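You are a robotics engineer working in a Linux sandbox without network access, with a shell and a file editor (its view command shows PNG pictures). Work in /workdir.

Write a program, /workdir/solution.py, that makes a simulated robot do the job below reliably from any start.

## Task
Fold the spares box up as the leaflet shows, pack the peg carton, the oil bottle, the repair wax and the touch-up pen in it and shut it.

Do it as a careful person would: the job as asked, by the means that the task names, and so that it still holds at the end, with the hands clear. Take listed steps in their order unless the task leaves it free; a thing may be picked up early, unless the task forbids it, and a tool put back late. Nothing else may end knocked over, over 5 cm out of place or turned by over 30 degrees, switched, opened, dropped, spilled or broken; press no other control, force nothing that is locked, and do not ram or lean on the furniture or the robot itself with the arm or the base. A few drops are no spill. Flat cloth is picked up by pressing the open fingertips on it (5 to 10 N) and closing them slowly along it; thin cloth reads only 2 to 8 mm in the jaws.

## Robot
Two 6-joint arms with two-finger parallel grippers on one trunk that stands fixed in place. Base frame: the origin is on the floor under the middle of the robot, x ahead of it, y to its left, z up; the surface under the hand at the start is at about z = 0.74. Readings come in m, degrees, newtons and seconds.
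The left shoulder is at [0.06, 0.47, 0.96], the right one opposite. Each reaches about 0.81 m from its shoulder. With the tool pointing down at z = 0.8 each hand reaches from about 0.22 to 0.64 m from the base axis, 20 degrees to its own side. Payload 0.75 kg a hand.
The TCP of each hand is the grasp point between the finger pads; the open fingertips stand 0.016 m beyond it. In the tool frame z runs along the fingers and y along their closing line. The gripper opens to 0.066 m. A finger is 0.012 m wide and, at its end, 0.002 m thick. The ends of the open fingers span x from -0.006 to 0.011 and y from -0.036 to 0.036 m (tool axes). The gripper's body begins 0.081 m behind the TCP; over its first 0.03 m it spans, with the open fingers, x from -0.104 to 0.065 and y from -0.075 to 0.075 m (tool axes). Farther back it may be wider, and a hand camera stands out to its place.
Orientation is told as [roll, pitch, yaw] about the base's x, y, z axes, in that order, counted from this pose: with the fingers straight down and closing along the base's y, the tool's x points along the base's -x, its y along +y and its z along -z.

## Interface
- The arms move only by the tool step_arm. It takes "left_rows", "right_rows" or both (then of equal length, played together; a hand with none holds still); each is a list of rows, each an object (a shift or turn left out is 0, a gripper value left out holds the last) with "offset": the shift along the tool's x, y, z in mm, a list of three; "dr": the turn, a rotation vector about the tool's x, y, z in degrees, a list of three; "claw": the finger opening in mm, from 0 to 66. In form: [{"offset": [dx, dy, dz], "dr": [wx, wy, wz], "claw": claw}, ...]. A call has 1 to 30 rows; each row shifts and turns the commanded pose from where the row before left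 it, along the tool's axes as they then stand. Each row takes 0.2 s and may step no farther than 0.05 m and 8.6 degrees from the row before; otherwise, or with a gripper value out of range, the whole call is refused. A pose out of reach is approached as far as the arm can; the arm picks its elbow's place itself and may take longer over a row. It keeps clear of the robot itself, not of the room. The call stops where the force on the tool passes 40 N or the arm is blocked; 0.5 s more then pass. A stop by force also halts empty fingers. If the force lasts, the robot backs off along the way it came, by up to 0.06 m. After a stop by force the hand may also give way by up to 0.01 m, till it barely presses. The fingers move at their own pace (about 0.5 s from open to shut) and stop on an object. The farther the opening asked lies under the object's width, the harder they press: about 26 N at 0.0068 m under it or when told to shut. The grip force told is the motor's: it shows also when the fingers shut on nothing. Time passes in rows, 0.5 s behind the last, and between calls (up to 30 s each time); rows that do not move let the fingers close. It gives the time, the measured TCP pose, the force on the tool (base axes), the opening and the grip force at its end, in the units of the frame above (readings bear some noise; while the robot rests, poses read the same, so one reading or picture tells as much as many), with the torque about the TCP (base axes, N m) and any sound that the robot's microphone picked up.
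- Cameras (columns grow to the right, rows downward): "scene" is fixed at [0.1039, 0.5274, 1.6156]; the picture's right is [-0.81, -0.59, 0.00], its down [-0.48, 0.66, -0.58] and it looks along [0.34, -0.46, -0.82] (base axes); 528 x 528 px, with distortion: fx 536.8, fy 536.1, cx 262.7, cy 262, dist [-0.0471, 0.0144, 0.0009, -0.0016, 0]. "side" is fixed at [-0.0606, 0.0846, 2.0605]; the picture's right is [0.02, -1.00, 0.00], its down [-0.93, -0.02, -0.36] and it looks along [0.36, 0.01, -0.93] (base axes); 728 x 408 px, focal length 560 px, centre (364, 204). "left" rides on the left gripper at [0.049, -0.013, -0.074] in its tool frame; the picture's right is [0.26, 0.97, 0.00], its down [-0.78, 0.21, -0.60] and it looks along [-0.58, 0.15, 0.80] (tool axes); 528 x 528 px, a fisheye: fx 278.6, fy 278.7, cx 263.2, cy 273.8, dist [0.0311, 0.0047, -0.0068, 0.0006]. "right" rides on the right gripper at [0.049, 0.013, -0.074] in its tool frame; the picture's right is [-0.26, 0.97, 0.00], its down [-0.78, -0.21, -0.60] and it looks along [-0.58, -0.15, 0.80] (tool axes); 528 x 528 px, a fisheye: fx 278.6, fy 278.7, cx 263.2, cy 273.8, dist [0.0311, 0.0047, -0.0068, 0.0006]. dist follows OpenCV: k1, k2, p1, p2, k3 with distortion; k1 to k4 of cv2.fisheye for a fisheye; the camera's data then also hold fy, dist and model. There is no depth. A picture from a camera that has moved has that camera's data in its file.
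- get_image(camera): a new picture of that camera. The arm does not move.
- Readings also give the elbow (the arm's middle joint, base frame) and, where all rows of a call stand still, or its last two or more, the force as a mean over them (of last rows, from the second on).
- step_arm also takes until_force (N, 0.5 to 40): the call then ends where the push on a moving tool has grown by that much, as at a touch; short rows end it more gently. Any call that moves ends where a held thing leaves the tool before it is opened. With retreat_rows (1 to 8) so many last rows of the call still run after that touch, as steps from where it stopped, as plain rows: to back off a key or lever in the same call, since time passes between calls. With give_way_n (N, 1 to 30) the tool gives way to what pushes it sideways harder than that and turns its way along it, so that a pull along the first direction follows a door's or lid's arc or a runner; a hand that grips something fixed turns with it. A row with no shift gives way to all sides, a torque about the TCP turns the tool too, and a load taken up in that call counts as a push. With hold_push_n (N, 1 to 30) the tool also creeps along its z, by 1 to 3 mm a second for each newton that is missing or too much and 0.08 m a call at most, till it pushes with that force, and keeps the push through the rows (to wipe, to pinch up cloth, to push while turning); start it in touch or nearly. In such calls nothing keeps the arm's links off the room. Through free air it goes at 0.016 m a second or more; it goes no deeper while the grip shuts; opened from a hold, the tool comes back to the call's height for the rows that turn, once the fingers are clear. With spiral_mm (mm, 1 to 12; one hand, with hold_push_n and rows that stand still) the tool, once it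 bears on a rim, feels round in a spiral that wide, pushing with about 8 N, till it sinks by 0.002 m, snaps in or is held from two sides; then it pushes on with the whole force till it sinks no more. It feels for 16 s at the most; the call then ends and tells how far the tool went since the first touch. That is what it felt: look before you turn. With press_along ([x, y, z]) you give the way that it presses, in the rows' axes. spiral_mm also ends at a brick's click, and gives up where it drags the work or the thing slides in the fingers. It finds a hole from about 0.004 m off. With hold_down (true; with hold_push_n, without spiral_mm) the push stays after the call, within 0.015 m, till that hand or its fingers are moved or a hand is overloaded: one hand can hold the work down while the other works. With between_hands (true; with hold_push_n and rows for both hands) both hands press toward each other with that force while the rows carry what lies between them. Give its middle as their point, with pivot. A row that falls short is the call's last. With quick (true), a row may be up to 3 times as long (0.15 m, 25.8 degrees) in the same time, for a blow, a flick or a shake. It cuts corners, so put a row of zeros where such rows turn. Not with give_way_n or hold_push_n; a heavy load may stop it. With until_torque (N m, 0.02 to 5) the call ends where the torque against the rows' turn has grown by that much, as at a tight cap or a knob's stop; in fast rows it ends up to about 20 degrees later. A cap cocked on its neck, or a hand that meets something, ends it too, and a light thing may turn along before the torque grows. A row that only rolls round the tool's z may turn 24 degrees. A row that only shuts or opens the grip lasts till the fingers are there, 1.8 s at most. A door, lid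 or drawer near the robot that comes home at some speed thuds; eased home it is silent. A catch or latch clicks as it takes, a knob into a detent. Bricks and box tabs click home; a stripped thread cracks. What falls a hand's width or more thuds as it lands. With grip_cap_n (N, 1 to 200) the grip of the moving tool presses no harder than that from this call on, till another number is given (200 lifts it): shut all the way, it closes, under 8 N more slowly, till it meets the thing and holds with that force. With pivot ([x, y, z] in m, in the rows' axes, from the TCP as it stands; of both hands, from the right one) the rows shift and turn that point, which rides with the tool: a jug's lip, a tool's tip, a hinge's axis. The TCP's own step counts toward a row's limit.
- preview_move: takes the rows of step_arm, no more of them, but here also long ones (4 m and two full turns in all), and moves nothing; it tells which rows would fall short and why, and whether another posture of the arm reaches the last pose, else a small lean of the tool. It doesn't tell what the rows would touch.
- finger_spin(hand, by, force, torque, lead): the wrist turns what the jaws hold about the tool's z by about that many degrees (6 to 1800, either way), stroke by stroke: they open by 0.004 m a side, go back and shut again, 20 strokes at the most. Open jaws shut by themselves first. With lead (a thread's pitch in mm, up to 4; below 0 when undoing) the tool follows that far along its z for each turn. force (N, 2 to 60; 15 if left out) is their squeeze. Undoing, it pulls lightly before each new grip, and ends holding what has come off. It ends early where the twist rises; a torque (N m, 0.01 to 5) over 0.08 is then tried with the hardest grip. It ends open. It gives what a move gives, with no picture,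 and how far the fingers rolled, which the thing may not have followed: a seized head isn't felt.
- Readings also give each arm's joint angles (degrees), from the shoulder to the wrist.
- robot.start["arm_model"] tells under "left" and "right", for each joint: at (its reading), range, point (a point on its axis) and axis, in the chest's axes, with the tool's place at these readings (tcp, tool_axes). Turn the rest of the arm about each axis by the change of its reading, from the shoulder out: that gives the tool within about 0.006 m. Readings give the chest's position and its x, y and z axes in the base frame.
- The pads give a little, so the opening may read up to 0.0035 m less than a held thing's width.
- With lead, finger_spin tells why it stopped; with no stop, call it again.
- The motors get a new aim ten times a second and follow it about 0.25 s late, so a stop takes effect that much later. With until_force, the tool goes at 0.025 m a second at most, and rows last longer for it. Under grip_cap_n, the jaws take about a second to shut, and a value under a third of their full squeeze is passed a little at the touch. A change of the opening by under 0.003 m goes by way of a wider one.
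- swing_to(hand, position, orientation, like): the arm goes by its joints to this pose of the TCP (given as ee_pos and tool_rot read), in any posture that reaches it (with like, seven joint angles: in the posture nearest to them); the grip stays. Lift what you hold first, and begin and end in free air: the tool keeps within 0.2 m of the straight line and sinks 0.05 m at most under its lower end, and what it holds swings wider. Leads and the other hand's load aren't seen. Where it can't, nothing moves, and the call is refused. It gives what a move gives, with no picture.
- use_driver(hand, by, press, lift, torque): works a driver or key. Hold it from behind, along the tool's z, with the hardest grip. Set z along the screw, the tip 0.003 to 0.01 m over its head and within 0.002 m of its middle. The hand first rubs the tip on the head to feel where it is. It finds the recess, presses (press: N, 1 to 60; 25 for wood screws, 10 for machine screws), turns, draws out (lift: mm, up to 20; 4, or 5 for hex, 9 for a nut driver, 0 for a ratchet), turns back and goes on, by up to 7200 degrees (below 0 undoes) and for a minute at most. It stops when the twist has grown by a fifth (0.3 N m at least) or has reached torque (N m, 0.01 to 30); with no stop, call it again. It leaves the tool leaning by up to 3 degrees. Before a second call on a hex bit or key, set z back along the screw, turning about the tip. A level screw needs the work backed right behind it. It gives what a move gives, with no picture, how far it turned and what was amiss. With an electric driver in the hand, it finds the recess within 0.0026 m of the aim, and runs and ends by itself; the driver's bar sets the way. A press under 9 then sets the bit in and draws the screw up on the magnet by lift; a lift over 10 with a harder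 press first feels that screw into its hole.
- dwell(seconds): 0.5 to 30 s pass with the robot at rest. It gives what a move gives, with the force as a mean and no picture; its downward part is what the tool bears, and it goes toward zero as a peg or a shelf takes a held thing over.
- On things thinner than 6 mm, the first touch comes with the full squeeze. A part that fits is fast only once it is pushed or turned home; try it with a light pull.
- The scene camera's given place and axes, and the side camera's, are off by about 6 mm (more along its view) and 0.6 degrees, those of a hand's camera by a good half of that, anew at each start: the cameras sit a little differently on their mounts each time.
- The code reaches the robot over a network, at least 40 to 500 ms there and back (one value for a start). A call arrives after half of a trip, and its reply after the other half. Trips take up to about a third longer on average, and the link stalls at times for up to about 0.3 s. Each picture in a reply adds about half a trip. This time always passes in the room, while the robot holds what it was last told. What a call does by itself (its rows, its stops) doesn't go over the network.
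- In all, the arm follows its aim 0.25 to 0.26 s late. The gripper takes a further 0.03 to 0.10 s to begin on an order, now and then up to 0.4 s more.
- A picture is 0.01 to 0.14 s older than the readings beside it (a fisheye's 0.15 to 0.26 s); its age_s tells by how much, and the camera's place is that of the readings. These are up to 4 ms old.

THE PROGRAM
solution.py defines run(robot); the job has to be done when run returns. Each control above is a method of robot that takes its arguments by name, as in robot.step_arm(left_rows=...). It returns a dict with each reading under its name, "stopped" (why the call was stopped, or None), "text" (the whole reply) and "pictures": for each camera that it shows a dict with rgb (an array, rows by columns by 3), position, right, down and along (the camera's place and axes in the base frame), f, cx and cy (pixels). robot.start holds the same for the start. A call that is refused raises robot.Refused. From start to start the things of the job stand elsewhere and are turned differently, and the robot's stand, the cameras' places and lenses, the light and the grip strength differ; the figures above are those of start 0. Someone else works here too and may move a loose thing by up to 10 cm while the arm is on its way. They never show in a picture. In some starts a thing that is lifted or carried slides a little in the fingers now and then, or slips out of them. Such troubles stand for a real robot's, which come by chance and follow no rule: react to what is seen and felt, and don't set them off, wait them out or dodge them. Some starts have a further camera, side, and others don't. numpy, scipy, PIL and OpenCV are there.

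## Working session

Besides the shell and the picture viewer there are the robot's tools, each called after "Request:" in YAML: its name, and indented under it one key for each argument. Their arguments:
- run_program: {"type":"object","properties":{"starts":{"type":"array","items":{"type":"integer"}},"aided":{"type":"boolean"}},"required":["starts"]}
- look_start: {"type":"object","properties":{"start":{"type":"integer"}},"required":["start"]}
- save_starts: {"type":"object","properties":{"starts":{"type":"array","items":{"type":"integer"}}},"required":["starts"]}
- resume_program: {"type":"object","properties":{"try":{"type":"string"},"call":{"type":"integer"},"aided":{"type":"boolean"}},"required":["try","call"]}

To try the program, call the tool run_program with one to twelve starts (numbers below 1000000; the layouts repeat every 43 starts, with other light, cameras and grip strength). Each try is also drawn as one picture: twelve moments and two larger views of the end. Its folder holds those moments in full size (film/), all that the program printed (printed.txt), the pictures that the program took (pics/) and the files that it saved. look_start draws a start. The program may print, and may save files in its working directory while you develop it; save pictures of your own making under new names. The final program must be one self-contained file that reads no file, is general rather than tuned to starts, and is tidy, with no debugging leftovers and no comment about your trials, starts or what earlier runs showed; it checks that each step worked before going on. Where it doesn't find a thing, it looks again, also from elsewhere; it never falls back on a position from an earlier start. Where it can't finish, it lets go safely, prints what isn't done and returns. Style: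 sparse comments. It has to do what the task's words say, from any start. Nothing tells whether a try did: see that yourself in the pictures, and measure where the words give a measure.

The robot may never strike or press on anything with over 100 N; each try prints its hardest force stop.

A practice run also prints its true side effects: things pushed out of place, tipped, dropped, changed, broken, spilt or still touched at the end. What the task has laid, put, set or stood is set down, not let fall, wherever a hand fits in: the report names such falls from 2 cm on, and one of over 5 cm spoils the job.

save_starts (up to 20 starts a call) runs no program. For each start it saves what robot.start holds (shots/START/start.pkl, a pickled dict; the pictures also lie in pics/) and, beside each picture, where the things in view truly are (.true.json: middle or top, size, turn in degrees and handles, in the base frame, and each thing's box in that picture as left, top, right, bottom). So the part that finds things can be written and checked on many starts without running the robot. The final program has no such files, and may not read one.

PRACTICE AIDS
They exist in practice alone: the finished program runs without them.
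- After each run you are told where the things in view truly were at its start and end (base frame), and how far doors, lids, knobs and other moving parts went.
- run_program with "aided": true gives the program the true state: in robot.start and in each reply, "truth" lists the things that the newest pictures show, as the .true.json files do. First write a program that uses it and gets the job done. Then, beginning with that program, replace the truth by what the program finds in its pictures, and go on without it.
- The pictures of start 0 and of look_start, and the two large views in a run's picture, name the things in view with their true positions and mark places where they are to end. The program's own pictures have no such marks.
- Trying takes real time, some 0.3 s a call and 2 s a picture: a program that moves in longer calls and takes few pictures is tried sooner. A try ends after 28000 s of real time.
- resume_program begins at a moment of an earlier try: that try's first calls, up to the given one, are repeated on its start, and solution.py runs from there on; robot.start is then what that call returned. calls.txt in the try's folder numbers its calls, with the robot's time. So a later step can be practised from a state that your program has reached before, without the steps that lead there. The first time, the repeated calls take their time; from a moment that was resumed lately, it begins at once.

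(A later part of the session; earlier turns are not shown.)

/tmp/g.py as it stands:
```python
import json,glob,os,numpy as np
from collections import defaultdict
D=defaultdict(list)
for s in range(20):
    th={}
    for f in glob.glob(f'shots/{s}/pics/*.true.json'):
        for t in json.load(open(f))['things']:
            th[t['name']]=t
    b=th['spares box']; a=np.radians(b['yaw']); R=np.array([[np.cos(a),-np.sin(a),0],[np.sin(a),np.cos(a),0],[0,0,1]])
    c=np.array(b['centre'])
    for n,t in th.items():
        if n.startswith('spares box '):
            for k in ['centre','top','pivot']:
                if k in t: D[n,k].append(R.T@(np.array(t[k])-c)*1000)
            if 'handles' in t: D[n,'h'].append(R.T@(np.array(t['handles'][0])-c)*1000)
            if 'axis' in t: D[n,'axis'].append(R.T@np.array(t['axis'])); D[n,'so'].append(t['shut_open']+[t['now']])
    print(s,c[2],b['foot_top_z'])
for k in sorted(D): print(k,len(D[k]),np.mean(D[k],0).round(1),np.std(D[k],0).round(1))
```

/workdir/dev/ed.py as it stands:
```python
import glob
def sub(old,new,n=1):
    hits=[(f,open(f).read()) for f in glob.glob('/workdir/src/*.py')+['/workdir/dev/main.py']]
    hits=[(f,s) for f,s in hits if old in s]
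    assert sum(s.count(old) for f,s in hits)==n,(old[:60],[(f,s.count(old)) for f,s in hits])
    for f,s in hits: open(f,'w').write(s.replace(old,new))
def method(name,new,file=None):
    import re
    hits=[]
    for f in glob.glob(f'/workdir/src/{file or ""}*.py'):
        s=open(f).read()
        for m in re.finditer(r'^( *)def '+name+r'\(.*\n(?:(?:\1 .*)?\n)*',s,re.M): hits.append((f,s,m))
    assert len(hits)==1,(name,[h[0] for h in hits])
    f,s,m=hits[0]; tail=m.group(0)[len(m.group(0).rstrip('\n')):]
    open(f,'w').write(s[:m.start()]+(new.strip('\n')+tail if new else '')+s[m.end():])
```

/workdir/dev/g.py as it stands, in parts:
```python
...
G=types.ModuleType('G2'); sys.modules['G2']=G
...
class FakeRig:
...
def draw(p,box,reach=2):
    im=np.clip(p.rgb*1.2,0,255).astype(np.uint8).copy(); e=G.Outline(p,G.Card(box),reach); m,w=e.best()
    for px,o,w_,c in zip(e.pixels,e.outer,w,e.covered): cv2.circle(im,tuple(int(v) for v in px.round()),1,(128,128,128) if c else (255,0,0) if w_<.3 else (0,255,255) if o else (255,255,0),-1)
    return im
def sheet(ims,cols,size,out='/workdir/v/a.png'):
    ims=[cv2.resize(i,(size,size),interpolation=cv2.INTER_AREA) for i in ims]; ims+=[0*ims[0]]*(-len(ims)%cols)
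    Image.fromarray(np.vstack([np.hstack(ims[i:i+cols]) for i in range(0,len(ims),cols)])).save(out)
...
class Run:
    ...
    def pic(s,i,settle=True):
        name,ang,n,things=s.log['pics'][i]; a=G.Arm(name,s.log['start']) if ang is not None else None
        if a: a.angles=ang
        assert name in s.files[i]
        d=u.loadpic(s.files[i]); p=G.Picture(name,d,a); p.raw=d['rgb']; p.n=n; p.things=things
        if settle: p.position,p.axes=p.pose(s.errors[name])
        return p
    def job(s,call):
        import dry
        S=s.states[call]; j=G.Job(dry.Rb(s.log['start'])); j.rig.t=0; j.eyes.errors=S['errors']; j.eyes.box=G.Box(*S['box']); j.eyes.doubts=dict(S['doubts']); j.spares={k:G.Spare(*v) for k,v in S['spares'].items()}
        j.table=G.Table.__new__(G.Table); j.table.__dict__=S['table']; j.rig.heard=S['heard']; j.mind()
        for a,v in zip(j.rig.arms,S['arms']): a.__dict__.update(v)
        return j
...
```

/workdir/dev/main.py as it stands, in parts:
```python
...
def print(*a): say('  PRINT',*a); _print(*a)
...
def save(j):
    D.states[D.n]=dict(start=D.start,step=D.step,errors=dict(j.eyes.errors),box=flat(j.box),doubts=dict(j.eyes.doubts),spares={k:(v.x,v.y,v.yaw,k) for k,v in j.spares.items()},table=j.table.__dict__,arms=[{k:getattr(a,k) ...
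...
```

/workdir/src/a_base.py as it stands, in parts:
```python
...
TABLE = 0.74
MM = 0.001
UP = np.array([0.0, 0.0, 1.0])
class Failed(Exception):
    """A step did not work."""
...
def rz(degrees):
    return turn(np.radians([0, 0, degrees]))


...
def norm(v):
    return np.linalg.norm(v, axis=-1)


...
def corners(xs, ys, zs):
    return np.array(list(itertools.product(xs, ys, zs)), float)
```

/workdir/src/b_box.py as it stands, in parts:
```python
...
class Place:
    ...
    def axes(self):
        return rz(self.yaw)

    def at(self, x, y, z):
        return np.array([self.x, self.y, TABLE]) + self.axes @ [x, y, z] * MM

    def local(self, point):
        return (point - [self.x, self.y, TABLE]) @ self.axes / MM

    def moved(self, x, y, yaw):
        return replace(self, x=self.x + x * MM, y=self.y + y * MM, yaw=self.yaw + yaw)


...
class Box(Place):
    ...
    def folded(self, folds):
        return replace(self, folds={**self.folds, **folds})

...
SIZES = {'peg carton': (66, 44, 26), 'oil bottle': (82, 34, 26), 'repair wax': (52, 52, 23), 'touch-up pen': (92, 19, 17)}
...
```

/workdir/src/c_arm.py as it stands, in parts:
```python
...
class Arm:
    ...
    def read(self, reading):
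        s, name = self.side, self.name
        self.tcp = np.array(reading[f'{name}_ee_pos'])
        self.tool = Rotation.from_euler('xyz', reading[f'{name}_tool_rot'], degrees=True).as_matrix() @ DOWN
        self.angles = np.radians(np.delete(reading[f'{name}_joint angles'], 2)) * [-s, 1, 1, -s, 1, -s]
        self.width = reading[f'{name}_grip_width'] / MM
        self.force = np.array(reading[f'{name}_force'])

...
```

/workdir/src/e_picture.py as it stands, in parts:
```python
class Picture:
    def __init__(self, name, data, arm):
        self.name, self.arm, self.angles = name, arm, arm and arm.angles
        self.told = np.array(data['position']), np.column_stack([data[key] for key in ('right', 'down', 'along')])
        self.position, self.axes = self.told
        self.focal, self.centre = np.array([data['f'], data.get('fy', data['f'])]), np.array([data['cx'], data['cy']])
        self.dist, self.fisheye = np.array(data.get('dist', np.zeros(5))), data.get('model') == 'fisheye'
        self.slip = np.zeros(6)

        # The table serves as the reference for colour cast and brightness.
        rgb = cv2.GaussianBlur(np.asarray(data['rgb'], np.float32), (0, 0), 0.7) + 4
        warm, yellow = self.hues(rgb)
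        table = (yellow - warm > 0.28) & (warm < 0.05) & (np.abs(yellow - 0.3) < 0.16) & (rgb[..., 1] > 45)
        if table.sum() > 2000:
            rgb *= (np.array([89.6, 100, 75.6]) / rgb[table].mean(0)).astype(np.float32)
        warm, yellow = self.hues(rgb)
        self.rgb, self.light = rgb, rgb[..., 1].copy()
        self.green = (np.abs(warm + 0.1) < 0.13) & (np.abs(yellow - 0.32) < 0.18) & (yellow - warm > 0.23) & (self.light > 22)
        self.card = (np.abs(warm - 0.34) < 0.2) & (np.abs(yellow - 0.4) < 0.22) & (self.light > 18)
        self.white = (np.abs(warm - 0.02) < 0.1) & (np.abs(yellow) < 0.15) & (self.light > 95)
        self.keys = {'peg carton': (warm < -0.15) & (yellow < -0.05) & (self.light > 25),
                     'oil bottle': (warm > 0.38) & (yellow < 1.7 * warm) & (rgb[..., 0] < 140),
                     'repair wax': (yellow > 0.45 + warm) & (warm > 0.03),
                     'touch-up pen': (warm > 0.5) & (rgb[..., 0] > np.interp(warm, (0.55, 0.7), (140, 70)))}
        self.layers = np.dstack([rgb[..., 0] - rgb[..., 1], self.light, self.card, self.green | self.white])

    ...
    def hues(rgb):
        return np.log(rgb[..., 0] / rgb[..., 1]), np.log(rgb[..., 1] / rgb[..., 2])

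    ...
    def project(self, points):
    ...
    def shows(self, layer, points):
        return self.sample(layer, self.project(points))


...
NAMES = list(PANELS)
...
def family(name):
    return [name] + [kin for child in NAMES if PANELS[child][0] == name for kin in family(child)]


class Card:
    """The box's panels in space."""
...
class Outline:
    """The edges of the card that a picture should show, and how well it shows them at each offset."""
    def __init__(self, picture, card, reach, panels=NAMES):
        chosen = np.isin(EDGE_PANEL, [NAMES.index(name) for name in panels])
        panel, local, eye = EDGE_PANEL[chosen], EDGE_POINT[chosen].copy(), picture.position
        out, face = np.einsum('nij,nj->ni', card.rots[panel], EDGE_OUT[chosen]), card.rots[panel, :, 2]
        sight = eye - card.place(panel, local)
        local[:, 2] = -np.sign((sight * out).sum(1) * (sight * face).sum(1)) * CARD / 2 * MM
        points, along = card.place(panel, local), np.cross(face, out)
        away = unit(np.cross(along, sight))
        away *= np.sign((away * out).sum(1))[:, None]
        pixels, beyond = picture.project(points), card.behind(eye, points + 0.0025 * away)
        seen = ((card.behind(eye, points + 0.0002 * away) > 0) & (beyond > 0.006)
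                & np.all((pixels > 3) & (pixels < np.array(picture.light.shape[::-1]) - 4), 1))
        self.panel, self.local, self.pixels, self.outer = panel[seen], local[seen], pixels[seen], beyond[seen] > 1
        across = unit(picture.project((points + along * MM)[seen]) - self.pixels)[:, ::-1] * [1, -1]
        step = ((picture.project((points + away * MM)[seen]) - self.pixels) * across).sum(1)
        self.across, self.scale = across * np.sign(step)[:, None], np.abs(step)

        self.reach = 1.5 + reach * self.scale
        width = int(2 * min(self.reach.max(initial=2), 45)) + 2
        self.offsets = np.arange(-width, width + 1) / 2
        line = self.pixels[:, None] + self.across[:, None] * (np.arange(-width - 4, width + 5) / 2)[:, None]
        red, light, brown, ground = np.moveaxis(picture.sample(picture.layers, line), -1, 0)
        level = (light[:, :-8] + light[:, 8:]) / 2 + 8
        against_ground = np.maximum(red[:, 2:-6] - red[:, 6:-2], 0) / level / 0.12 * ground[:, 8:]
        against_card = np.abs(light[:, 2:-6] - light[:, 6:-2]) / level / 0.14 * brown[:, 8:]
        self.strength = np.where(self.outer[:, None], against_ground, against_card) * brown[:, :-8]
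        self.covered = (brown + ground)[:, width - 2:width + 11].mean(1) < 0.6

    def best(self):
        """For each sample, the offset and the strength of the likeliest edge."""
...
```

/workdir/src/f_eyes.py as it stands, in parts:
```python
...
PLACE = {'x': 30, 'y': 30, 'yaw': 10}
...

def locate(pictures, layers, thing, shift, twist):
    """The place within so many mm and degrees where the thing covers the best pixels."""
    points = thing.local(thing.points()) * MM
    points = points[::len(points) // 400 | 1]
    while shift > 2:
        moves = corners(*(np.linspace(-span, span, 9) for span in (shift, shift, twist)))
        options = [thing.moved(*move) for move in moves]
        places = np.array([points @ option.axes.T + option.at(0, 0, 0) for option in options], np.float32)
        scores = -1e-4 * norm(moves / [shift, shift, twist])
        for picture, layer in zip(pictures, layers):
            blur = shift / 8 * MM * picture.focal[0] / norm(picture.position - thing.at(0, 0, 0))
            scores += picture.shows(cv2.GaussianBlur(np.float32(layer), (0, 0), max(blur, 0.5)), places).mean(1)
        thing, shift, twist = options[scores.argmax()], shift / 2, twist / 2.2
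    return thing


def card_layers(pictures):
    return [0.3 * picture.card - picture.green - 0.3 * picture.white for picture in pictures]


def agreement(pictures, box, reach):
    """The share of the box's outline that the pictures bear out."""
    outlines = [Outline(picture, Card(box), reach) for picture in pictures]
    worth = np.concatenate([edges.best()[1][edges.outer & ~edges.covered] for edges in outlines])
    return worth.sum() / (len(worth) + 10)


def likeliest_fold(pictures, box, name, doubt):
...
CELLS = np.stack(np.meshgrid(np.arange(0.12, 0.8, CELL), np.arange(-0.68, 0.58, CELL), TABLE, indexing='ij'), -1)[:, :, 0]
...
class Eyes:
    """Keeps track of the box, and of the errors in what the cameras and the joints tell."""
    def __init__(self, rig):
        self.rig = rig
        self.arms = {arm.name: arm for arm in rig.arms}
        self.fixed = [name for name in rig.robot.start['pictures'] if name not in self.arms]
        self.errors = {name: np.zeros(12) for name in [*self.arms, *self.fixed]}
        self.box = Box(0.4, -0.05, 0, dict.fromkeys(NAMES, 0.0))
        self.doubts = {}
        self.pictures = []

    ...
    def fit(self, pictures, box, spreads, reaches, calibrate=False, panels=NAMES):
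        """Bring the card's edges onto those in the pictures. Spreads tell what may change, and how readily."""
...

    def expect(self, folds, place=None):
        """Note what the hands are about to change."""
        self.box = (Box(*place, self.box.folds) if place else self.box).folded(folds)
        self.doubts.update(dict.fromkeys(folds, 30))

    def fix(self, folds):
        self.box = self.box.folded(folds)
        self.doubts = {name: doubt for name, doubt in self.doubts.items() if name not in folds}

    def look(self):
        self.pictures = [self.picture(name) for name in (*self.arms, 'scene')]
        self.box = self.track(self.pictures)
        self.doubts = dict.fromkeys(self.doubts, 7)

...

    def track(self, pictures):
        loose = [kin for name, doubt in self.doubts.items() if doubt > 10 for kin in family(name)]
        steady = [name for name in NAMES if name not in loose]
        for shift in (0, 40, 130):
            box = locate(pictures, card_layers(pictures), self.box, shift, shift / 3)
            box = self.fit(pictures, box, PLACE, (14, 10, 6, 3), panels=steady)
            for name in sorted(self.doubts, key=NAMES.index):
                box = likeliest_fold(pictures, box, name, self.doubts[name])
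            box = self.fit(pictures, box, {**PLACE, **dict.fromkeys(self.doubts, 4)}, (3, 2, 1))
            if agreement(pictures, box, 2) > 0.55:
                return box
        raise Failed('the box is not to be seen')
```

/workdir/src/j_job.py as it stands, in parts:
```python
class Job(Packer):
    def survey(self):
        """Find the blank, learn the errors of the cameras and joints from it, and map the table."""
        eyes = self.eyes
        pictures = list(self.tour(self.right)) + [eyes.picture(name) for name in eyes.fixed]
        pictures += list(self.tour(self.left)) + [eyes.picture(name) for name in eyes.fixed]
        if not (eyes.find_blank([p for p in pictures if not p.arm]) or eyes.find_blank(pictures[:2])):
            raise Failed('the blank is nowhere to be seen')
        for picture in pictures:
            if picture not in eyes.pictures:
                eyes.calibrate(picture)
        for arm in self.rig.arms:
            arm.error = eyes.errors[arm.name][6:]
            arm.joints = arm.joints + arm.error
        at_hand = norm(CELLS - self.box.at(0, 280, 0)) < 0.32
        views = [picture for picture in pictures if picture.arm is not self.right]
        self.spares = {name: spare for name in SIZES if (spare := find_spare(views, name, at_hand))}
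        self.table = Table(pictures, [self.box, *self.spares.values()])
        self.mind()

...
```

View /workdir/v/a.png

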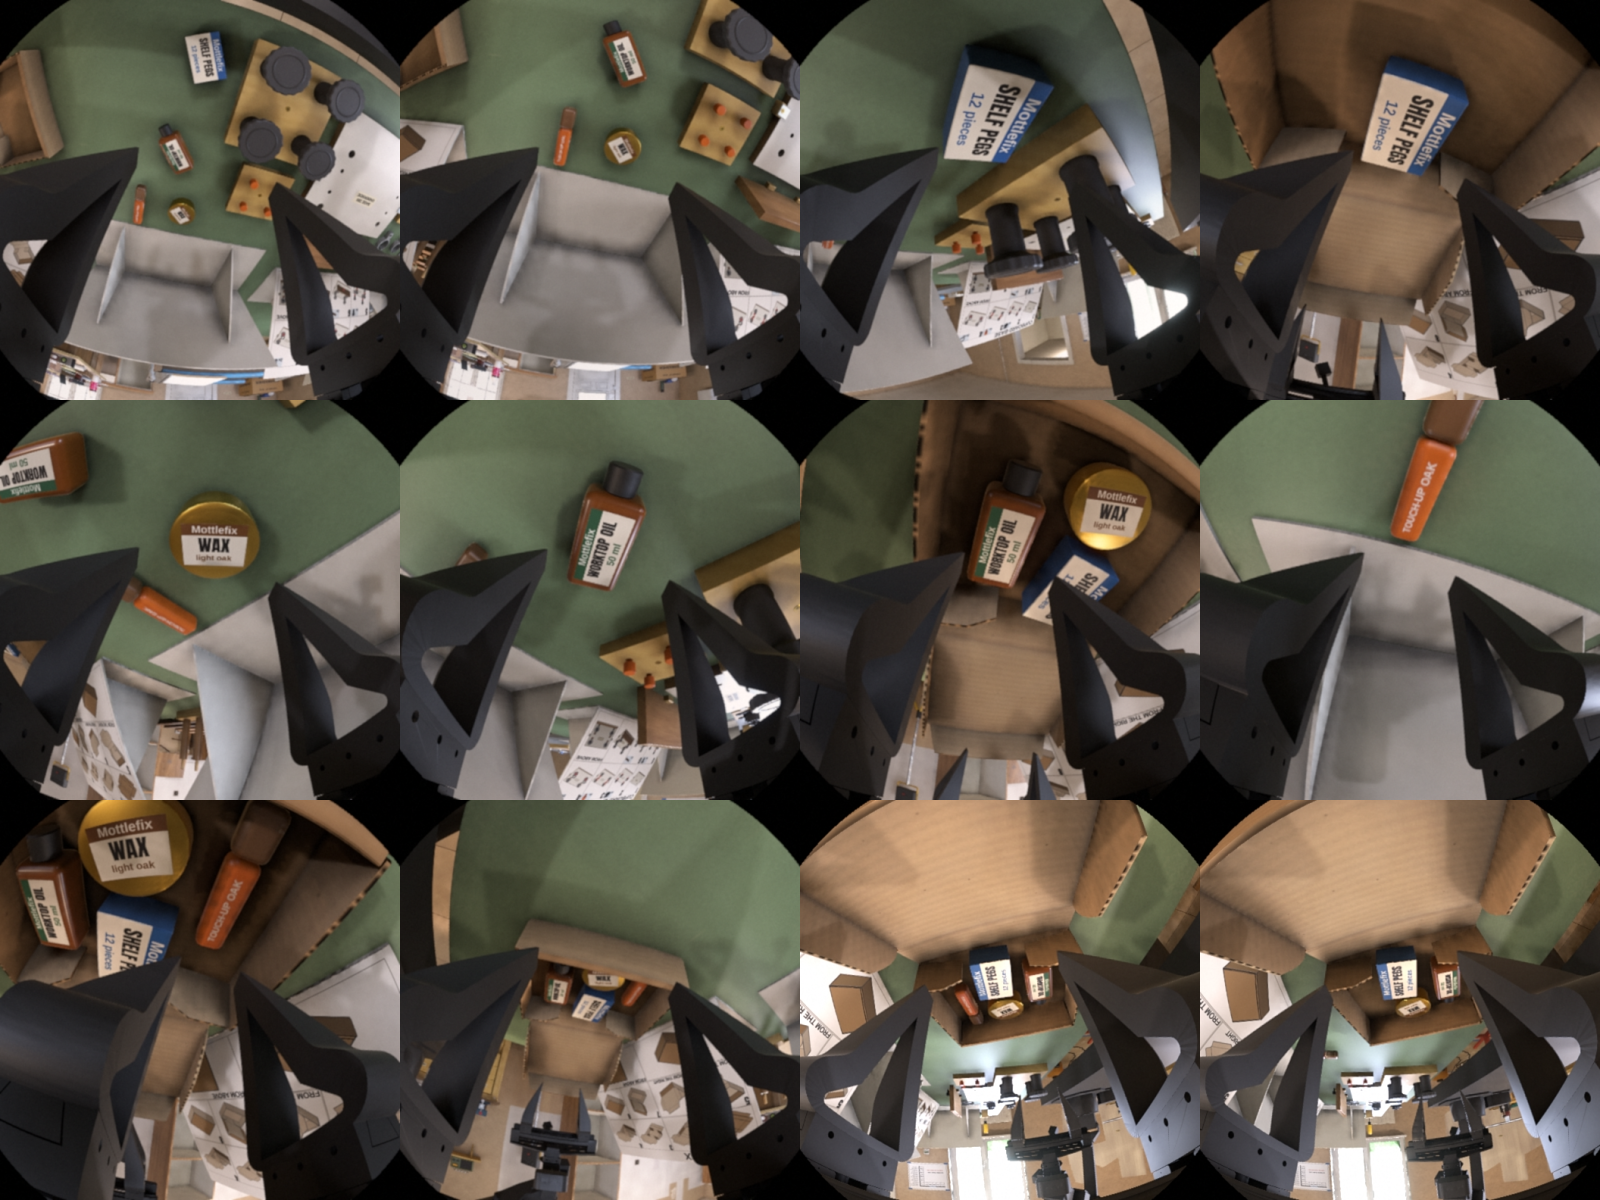

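```bash
cd /workdir/dev && export OMP_NUM_THREADS=1 OPENBLAS_NUM_THREADS=1; python3 - <<'E'
from g import *
ims=[]
R=[Run(n) for n in('049*','047_start9','047_start2')]
for r in R:
  P=[r.pic(i) for i,x in enumerate(r.log['pics']) if x[0]=='left' and (i in(44,48,61,66,71) if r is R[0] else i<30)]
  for k,(l,w,h) in G.SIZES.items():
    best=None
    for p in P:
        if k not in p.things: continue
        t=p.things[k]; c=np.array([*(t['centre'][:2]+r.off[:2]),.74+h/1e3]); uv=p.project(c); d=p.position-c
        if not(120<uv[0]<400 and 50<uv[1]<260): continue
        s=np.linalg.norm(d)+np.linalg.norm(d[:2])*2
        if best is None or s<best[0]: best=(s,p,c,t['yaw'])
    _,p,c,yaw=best; X,Y=np.meshgrid(np.arange(-60,60,1/3),np.arange(40,-40,-1/3))
    uv=p.project(np.stack([X,Y,0*X],-1)@G.rz(yaw).T/1e3+c).astype(np.float32)
    im=cv2.remap(np.clip(p.raw*1.3,0,255).astype(np.uint8),uv,None,cv2.INTER_CUBIC); im[::30,::3]=255; im[::3,::30]=255; im[120]=im[:,180]=(255,0,0); ims.append(im)
Image.fromarray(np.vstack([np.hstack(ims[i:i+4]) for i in(0,4,8)])).save('/workdir/v/a.png')
E
```

```text
(no output)
```

View /workdir/v/a.png

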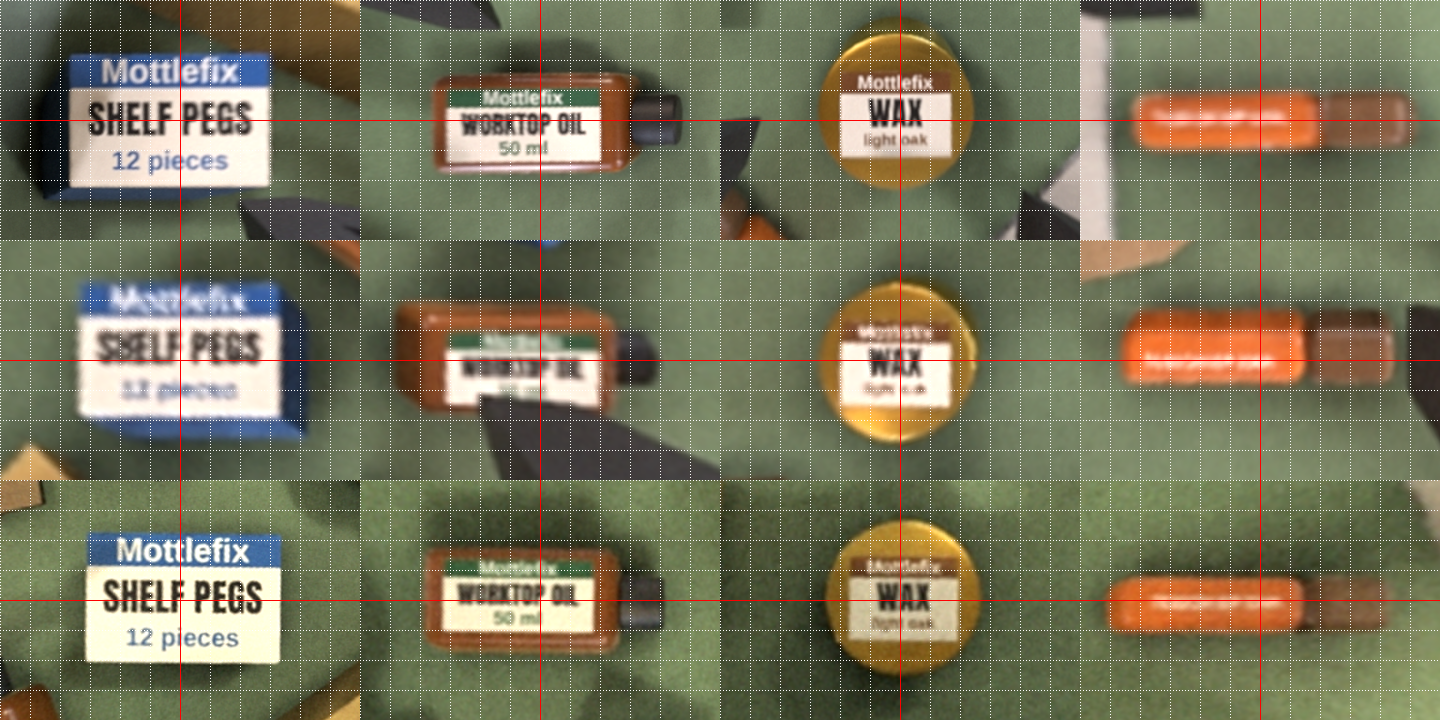

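```bash
cd /workdir/dev && export OMP_NUM_THREADS=1 OPENBLAS_NUM_THREADS=1; python3 - <<'E'
from g import *
r=Run('049*'); ims=[]; ms=[]
for i in (48,61,62,72,91):
    p=r.pic(i); g=(p.rgb.mean((0,1))/(p.raw.mean((0,1))+4)); print(i,np.round(g*100))
    m=np.zeros_like(p.raw); m[p.green]=(0,110,0); m[p.card]=(150,120,90); m[p.white]=255
    for k,c in zip(G.SIZES,[(0,0,255),(140,0,0),(255,255,0),(255,120,0)]): m[p.keys[k]]=c
    ims.append(np.clip(p.rgb,0,255).astype(np.uint8)); ms.append(m)
sheet(ims+ms,5,300)
def st(i,name,*px):
    p=r.pic(i); w,y=p.hues(p.rgb); print(i,name,*['(%.2f %.2f %d)'%(w[int(b*1.32),int(a*1.32)],y[int(b*1.32),int(a*1.32)],p.light[int(b*1.32),int(a*1.32)]) for a,b in px])
st(72,'amber',(215,98),(240,110),(188,100)); st(72,'cap',(222,75)); st(72,'label',(226,125),(296,108),(290,170)); st(72,'floor',(260,80),(170,90),(350,170),(160,160),(255,130))
st(91,'orange',(240,75),(205,120)); st(91,'cap',(258,35)); st(91,'floor',(195,100),(270,100),(210,30)); st(71,'amber',(215,103),(240,120)); st(71,'cap',(222,80)); st(90,'cap',(250,20)); st(62,'floor',(200,30),(130,80),(300,100))
E
```

```text
48 [101. 103. 100.]
61 [115. 118. 113.]
62 [123. 133. 140.]
72 [141. 151. 161.]
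91 [106. 110. 110.]
72 amber (0.50 0.46 48) (0.54 0.53 66) (0.58 0.71 46)
72 cap (0.07 0.04 44)
72 label (0.07 0.09 242) (0.07 0.08 242) (0.07 0.07 264)
72 floor (0.32 0.52 35) (0.39 0.51 27) (0.25 0.31 75) (0.08 0.04 86) (0.38 0.41 32)
91 orange (0.76 0.88 68) (0.72 0.82 53)
91 cap (0.36 0.34 53)
91 floor (0.35 0.49 36) (0.33 0.48 40) (0.34 0.48 27)
71 amber (0.55 0.57 58) (0.27 0.09 105)
71 cap (0.09 0.07 42)
90 cap (0.36 0.40 63)
62 floor (0.23 0.34 73) (0.25 0.34 89) (0.23 0.33 87)
```

View /workdir/v/a.png

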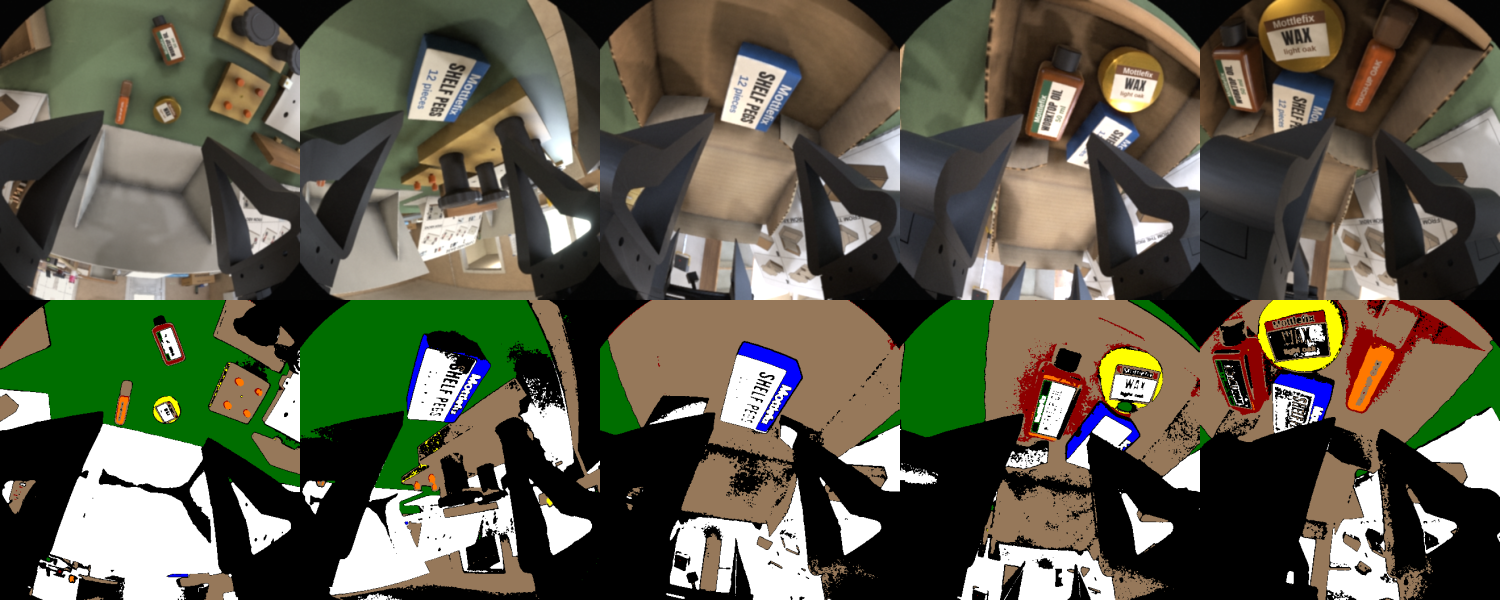

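```bash
cd /workdir/dev && export OMP_NUM_THREADS=1 OPENBLAS_NUM_THREADS=1; python3 - <<'E'
from g import *
r=Run('049*'); ims=[]
for L in r.looks:
  if L['n'] in(487,685):
    b=G.Box(*L['after']) if L['n']==487 else G.Box(*(np.array(L['truth'][:3])+r.off),{**L['after'][3],**L['truth'][3]})
    for i in range(L['pic']-3,L['pic']): p=r.pic(i); ims.append(draw(p,b)); print(round(G.agreement([p],b,2),2))
sheet(ims,3,528)
E
```

```text
0.23
0.52
0.7
0.25
0.52
0.69
```

View /workdir/v/a.png

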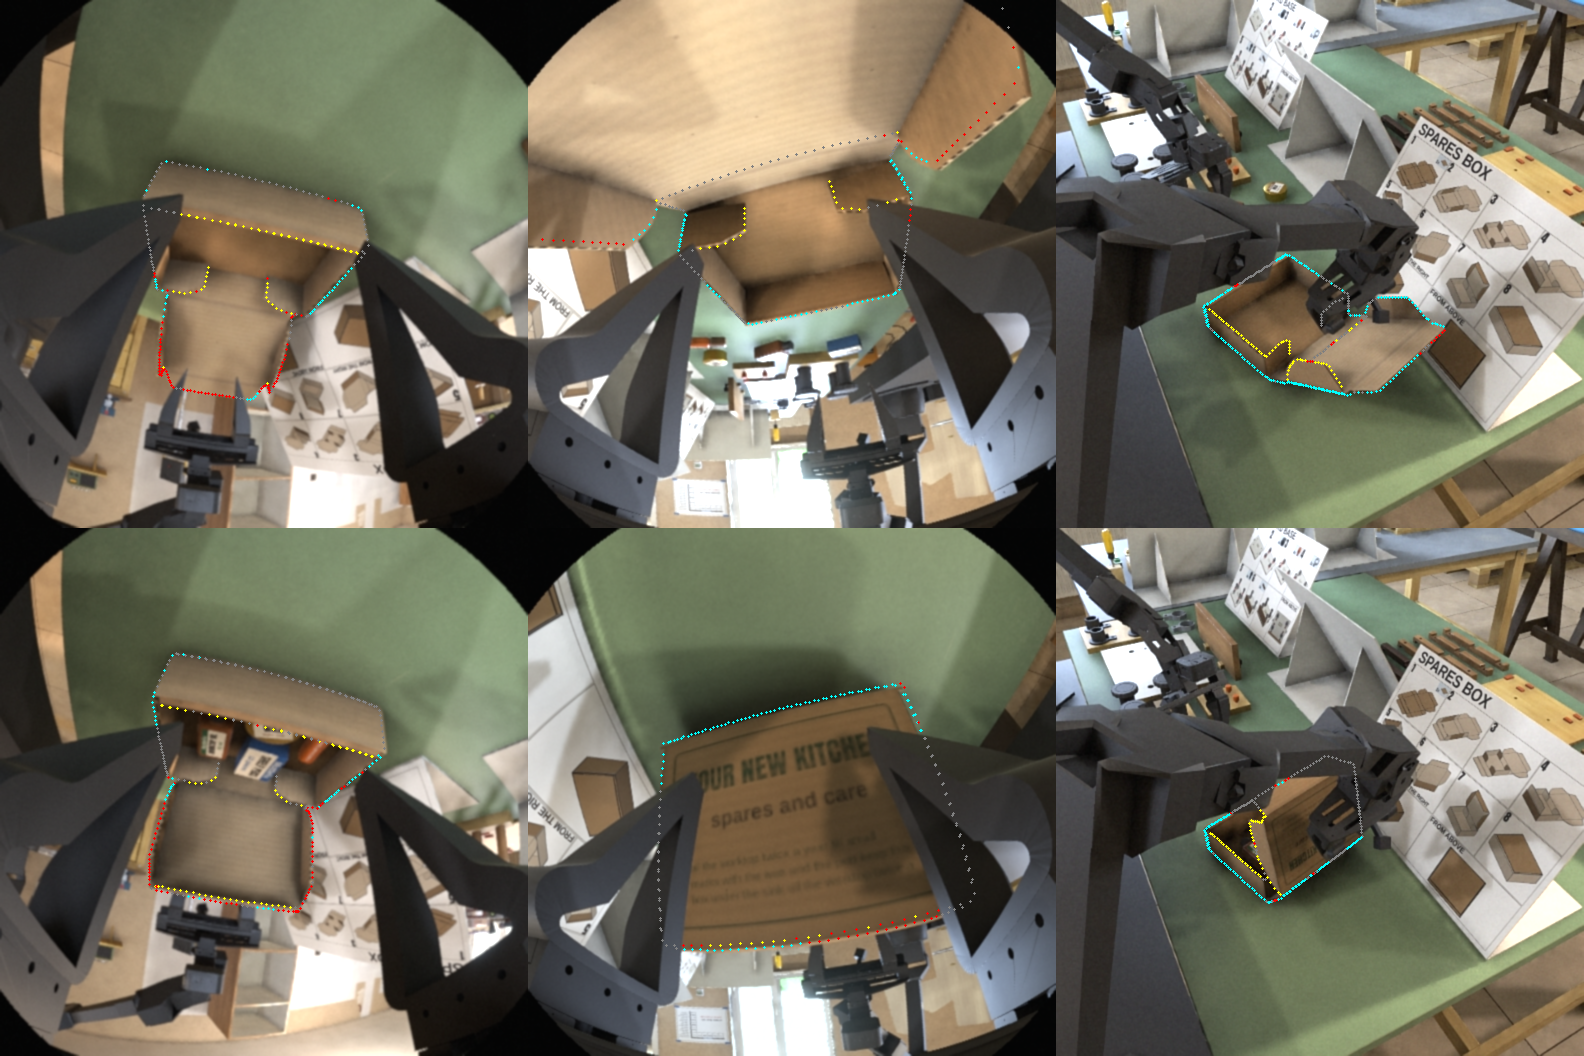

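```bash
cd /workdir/dev && export OMP_NUM_THREADS=1 OPENBLAS_NUM_THREADS=1; python3 - <<'E'
from g import *
import collections
acc=collections.defaultdict(list)
for n in('047_start16','047_start9','047_start2'):
    r=Run(n); j=r.job(61); P=[r.pic(i) for i in range(23)]; P=[p for p in P if p.arm]
    b=j.eyes.fit(P,j.box,G.PLACE,(3,2))
    for p in P:
        e=G.Outline(p,G.Card(b),5); m,w=e.best()
        for pa,l,mm,ww,sc,o in zip(e.panel,e.local,m,w,e.scale,e.outer):
            if ww>.5 and o and sc>.8: acc[G.NAMES[pa].replace('far ','').replace('near ',''),round(abs(l[0])*1e3),round(l[1]*1e3)].append(mm/sc)
for nm in dict.fromkeys(k[0] for k in acc):
    K=sorted([k for k in acc if k[0]==nm and len(acc[k])>8],key=lambda k:(k[2],k[1]))
    print(nm,*['%d,%d:%.1f'%(*k[1:],np.median(acc[k])) for k in K[::1 if nm=='wing' else 3]])
E
```

```text
lid 85,-267:0.8
flap 6,-307:-0.2 25,-307:-0.1 43,-307:-0.2 62,-307:-0.2 74,-297:0.1 79,-277:0.2
wing 91,-258:0.9 96,-256:0.7 102,-254:0.5 107,-252:0.3 113,-250:0.2 119,-248:0.1 124,-246:-0.2 127,-242:0.0 127,-236:0.1 127,-230:0.0 127,-224:0.0 127,-218:0.1 127,-212:0.1 127,-205:0.1 127,-199:0.0 127,-193:-0.0 127,-187:0.1 127,-181:0.0 127,-175:-0.2 125,-168:-0.8 122,-162:-0.6 118,-154:-1.0 113,-148:-0.6 107,-141:-0.3 100,-135:0.0 92,-131:0.1
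side 140,-70:-0.3 140,-52:-0.2 140,-34:-0.2 140,-15:-0.2 140,3:-0.1 140,21:-0.1 140,40:-0.2 140,58:-0.3
back ear 98,-127:1.1 118,-127:0.8 133,-118:-0.0 138,-98:0.1 138,-77:-0.0
front 89,125:0.1
rim 89,128:-0.1
inner 89,135:-0.2 87,154:-0.1 86,173:-0.1 15,176:0.2 34,176:1.2 52,176:1.6 70,176:0.3
front ear 138,77:-0.1 138,96:-0.0 136,116:-0.3 129,128:-0.0 111,132:-0.0
back 89,-125:0.6
tab 38,179:0.4 56,179:0.3
```

```bash
cd /workdir/dev; python3 - <<'E'
from ed import *
import re
# --- spares
p='/workdir/src/b_box.py'; s=open(p).read()
s=s[:s.index("SIZES = ")].rstrip('\n')+'''

    def marks(self):
        points = self.local(self.points())[::15] * MM
        return points, np.zeros(len(points), int)


def block(x, y, z):
    return corners(*(np.linspace(a, b, int((b - a) / step) + 1) for (a, b), step in zip((x, y, z), (4.5, 4.5, 7))))


def disc(radius, z):
    points = block((-radius, radius), (-radius, radius), z)
    return points[norm(points[:, :2]) < radius + 1]


SIZES = {'peg carton': (66, 44, 26), 'oil bottle': (82, 34, 26), 'repair wax': (52, 52, 23), 'touch-up pen': (92, 19, 17)}
# The parts of each spare, with their colours. The very first colour tells it from other things.
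LOOKS = {
    'peg carton': {('blue', 'paper'): block((-31, 31), (-20, 20), (3, 24)), ('paper',): block((-31, 31), (-20, 9), (26, 26))},
    'oil bottle': {('amber', 'brown', 'paper'): block((-39, 22), (-14, 14), (4, 22)),
                   ('black',): block((27, 41), (-7, 7), (6, 20)), ('paper',): block((-34, 16), (-11, 4), (26, 26))},
    'repair wax': {('gold', 'paper'): disc(24, (3, 21)), ('paper',): block((-14, 14), (-10, 10), (23, 23))},
    'touch-up pen': {('orange',): block((-44, 15), (-7, 7), (5, 12)), ('brown',): block((19, 44), (-7, 7), (5, 12))},
}


@dataclass
class Spare(Place):
    name: str

    def marks(self):
        parts = LOOKS[self.name].values()
        return np.vstack(list(parts)) * MM, np.repeat(np.arange(len(parts)), [len(part) for part in parts])

    def points(self):
        return self.marks()[0] @ self.axes.T + self.at(0, 0, 0)
'''
open(p,'w').write(s)
sub("""        self.card = (np.abs(warm - 0.34) < 0.2) & (np.abs(yellow - 0.4) < 0.22) & (self.light > 18)
""","""        self.card = (np.abs(warm - 0.32) < 0.22) & (np.abs(yellow - 0.39) < 0.23) & (self.light > 18)
""")
s=open('/workdir/src/e_picture.py').read()
a=s.index("        self.keys = "); b=s.index("        self.layers = ")
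s=s[:a]+"""        grey = (np.abs(warm - 0.04) < 0.16) & (np.abs(yellow - 0.04) < 0.22) & ~self.green
        self.colours = {'paper': grey & (self.light > 80), 'black': grey & (self.light < 65), 'brown': warm > 0.2,
                        'blue': (warm < -0.15) & (yellow < -0.05) & (self.light > 15),
                        'amber': (warm > 0.38) & (yellow < 1.4 * warm) & (rgb[..., 0] < 150),
                        'gold': (yellow > 0.45 + warm) & (warm > 0.03),
                        'orange': (warm > 0.5) & (rgb[..., 0] > np.interp(warm, (0.55, 0.7), (140, 70)))}
"""+s[b:]
open('/workdir/src/e_picture.py','w').write(s)
sub("""        self.covered = (brown + ground)[:, width - 2:width + 11].mean(1) < 0.6
""","""        self.covered = (brown + ground)[:, width - 2:width + 11].mean(1) < 0.6
        self.over_table = ((points[:, 2] - TABLE) * norm(sight[:, :2]) < 0.12 * sight[:, 2])[seen]
""")
sub("[edges.outer & ~edges.covered] for edges in outlines])","[edges.outer & edges.over_table & ~edges.covered] for edges in outlines])")
method('locate','''
def locate(pictures, layers, thing, shift, twist):
    """The place within so many mm and degrees where each part of the thing covers the best pixels of its layer."""
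    points, parts = thing.marks()
    while shift > 2:
        moves = corners(*(np.linspace(-span, span, 9) for span in (shift, shift, twist)))
        options = [thing.moved(*move) for move in moves]
        places = np.array([points @ option.axes.T + option.at(0, 0, 0) for option in options], np.float32)
        scores = -1e-4 * norm(moves / [shift, shift, twist])
        for picture, own in zip(pictures, layers):
            blur = max(shift / 8 * MM * picture.focal[0] / norm(picture.position - thing.at(0, 0, 0)), 0.5)
            scores += cover(picture, [cv2.GaussianBlur(np.float32(layer), (0, 0), blur) for layer in own], places, parts)
        thing, shift, twist = options[scores.argmax()], shift / 2, twist / 2.2
    return thing


def cover(picture, layers, points, parts):
    return sum(picture.shows(layer, points[..., parts == part, :]).sum(-1) for part, layer in enumerate(layers)) / len(parts)
''')
sub("return [0.3 * picture.card - picture.green - 0.3 * picture.white for picture in pictures]","return [[0.3 * picture.card - picture.green - 0.3 * picture.white] for picture in pictures]")
method('find_spare','''
def find_spare(pictures, name, allowed, *guesses):
    """The spare at its likeliest place among the allowed cells, or None."""
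    keys = [picture.colours[next(iter(LOOKS[name]))[0]] for picture in pictures]
    votes = ndimage.gaussian_filter(sum(p.shows(key, CELLS + 0.014 * UP) for p, key in zip(pictures, keys)), 3.5) * allowed
    layers = [[np.where(np.any([p.colours[colour] for colour in colours], 0), 1.0, -1.0 * p.green) for colours in LOOKS[name]]
              for p in pictures]
    guesses, best = list(guesses), (0.0, None)
    while len(guesses) < 3 and votes.max() > 0.08:
        spot = CELLS[np.unravel_index(votes.argmax(), votes.shape)]
        votes *= (norm(CELLS - spot) > 0.06) & (votes > votes.max() / 3)
        guesses.append(Spare(*spot[:2], 0, name))
    for guess, flip in itertools.product(guesses, (0, 180)):
        spare = locate(pictures, layers, guess.moved(0, 0, flip), 30, 80)
        points, parts = spare.points(), spare.marks()[1]
        worths = [cover(p, own, points, parts) - 0.5 + min(p.shows(key, points).mean() - 0.2, 0) * 3
                  for p, own, key in zip(pictures, layers, keys)]
        best = max(best, (np.maximum(worths, 0).sum(), spare), key=lambda found: found[0])
    return best[1]
''')
method('expect','''
    def expect(self, folds, place=None):
        """Note what the hands are about to change."""
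        self.before = self.box
        self.box = (Box(*place, self.box.folds) if place else self.box).folded(folds)
        self.doubts.update(dict.fromkeys(folds, 30))
''')
sub("        self.box = Box(0.4, -0.05, 0, dict.fromkeys(NAMES, 0.0))","        self.box = self.before = Box(0.4, -0.05, 0, dict.fromkeys(NAMES, 0.0))")
sub("        self.box = self.track(self.pictures)","        self.box = self.before = self.track(self.pictures)")
method('track','''
    def track(self, pictures):
        changed = [name for name, doubt in self.doubts.items() if doubt > 10]
        steady = [name for name in NAMES if not any(name in family(other) for other in changed)]
        half_done = self.box.folded({name: (self.box.folds[name] + self.before.folds[name]) / 2 for name in changed})
        best = (0.5, None)
        for guess, shift in ((self.box, 0), (half_done, 0), (self.before, 0), (self.box, 40), (half_done, 130)):
            box = locate(pictures, card_layers(pictures), guess, shift, shift / 3)
            box = self.fit(pictures, box, PLACE, (14, 10, 6, 3), panels=steady)
            for name in sorted(self.doubts, key=NAMES.index):
                box = likeliest_fold(pictures, box, name, self.doubts[name])
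            box = self.fit(pictures, box, {**PLACE, **dict.fromkeys(self.doubts, 4)}, (3, 2, 1))
            best = max(best, (agreement(pictures, box, 2) - 0.03 * bool(best[1]), box), key=lambda found: found[0])
            if best[0] > 0.66 and 'lid' not in changed:
                break
        if best[1] is None:
            raise Failed('the box is not to be seen')
        return best[1]
''')
sub("""        self.box = self.box.folded(folds)
        self.doubts = {name""","""        self.box = self.before = self.box.folded(folds)
        self.doubts = {name""")
E
cat > looks.py <<'E'
# re-run the tracker on logged looks: python3 looks.py RUNGLOB...
from g import *
for n in sys.argv[1:]:
  r=Run(n); E=G.Eyes(FakeRig(r.log['start'])); out=[]
  for L in r.looks:
    E.errors=L['errors']; P=[r.pic(i) for i in range(L['pic']-3,L['pic'])]; E.box=G.Box(*L['before']); E.doubts=L['doubts']; t=time.time()
    E.before=E.before.folded({k:v for k,v in E.box.folds.items() if k not in E.doubts})
    try: b=E.before=E.track(P)
    except G.Failed: out.append(f"{L['n']}:FAIL"); continue
    d=(np.array([b.x,b.y,b.yaw])-L['truth'][:3]-r.off)*(1e3,1e3,1)
    bad=[f"{k}{b.folds[k]:.0f}/{v:.0f}" for k,v in L['truth'][3].items() if k in L['doubts'] and abs(v-b.folds[k])>(3 if k in('lid','back') else 5)]
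    out.append(f"{G.agreement(P,b,2)*100:.0f}"+(f"[#{L['n']} {d} {' '.join(bad)}]" if bad or np.any(abs(d)>(3,3,1.5)) else '')+(f'({time.time()-t:.0f}s)' if time.time()-t>2 else ''))
  print(n,*out)
E
cat > spares.py <<'E'
# spare detector on logged pictures: single left pictures with the spare near the middle
from g import *
for n in sys.argv[1:]:
  r=Run(n); T=r.job(min(r.states)).table; out={k:[] for k in G.SIZES}
  for i,x in enumerate(r.log['pics']):
    if x[0]!='left': continue
    p=None
    for k,t in x[3].items():
        if p is None: p=r.pic(i)
        c=np.array([*(t['centre'][:2]+r.off[:2]),.755]); uv=p.project(c); d=p.position-c
        if not(140<uv[0]<400 and 50<uv[1]<230 and d[2]>1.3*np.linalg.norm(d[:2])) or len(out[k])>9: continue
        s=G.find_spare([p],k,T.free&(G.norm(G.CELLS-c)<.13),G.Spare(*c[:2],t['yaw'],k).moved(6,-6,10))
        out[k].append(f'{i}:-' if s is None else f"{i}:{(s.x-c[0])*1e3:.0f},{(s.y-c[1])*1e3:.0f}"+(f",{(s.yaw-t['yaw']+180)%360-180:.0f}" if 'wax' not in k else ''))
  for k,v in out.items(): print(n,k[:3],*v)
E
export OMP_NUM_THREADS=1 OPENBLAS_NUM_THREADS=1; python3 looks.py 049* 047_start16 047_start9 047_start2 > /tmp/a.txt 2>&1 & time python3 spares.py '049*' 047_start16 047_start9 047_start2; wait; cat /tmp/a.txt
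```

```text
049* peg 44:-3,-2,-178 62:10,-25,5 76:2,-2,1 78:3,-6,1 80:28,-62,10
049* oil 44:-2,0,1 48:-2,-0,1 71:-2,1,1 72:20,-16,177 76:2,-4,1 77:4,-6,0 78:2,-3,1 79:20,-18,178 80:2,-3,2
049* rep 48:-3,-0 66:-3,-0 67:0,-3 79:2,1 91:1,-6
049* tou 48:-1,-0,1 90:5,-0,1 91:12,-33,179
047_start16 peg 11:-3,-4,-178
047_start16 oil 11:-2,1,1 12:-3,-1,1 19:-2,2,1 20:-2,0,1
047_start16 rep 12:-1,1
047_start16 tou 12:1,-0,1
047_start9 peg
047_start9 oil 12:2,-1,-1
047_start9 rep 12:1,-2 20:1,-1
047_start9 tou
047_start2 peg 14:0,-2,1 19:-1,-0,178 20:1,0,-177 23:-2,-1,0 24:2,-0,-1
047_start2 oil 12:0,-0,-0 13:2,-0,-1 19:1,-2,-0 20:-1,-0,-1
047_start2 rep 14:-2,-0 20:2,2
047_start2 tou 13:-1,-0,1
049* 69 69 68 70[#373 [1.4 0.6 0.7] near back ear92/100] 70 68 72 70 69 70 69[#487 [0.5 1.3 0.1] near wing98/93] 73 70 73 72 72 73 69 68 68 69 72 72 70[#685 [ 0.7  2.3 -0.1] near back ear97/90 far back ear94/89](9s) 65[#708 [0.6 1.9 0.5] near back ear95/89](9s) 61[#731 [0.1 1.  0.9] near back ear95/88](9s)
047_start16 78 70 70 68 68 69 68 63(3s) 67 70 69 70 71 75 70 71 69 69 68
047_start9 78 78 78 77 74
047_start2 76 82 82 80 81 80 77 70 73 78
real	0m45.502s
user	0m41.070s
sys	0m3.931s
```

```bash
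cd /workdir/dev && export OMP_NUM_THREADS=1 OPENBLAS_NUM_THREADS=1; python3 - <<'E'
from g import *
r=Run('049*'); ims=[]; ms=[]; T=r.job(min(r.states)).table
for i,k in ((62,'peg carton'),(72,'oil bottle'),(79,'oil bottle'),(80,'peg carton'),(91,'touch-up pen')):
    p=r.pic(i); m=np.zeros_like(p.raw); m[p.green]=(0,110,0)
    for kk,c in dict(brown=(150,120,90),paper=(255,255,255),black=(70,70,70),blue=(0,0,255),amber=(140,0,0),gold=(255,255,0),orange=(255,120,0)).items(): m[p.colours[kk]]=c
    t=p.things[k]; c=np.array([*(t['centre'][:2]+r.off[:2]),.755]); g=G.Spare(*c[:2],t['yaw'],k); s=G.find_spare([p],k,T.free&(G.norm(G.CELLS-c)<.13),g); im=p.raw.copy()
    for o,col in((g,(0,255,0)),(s,(255,0,0))): cv2.polylines(im,[cv2.convexHull(p.project(o.points()).astype(np.int32))],True,col,2)
    ims.append(im); ms.append(m)
sheet(ims+ms,5,300)
E
```

```text
(no output)
```

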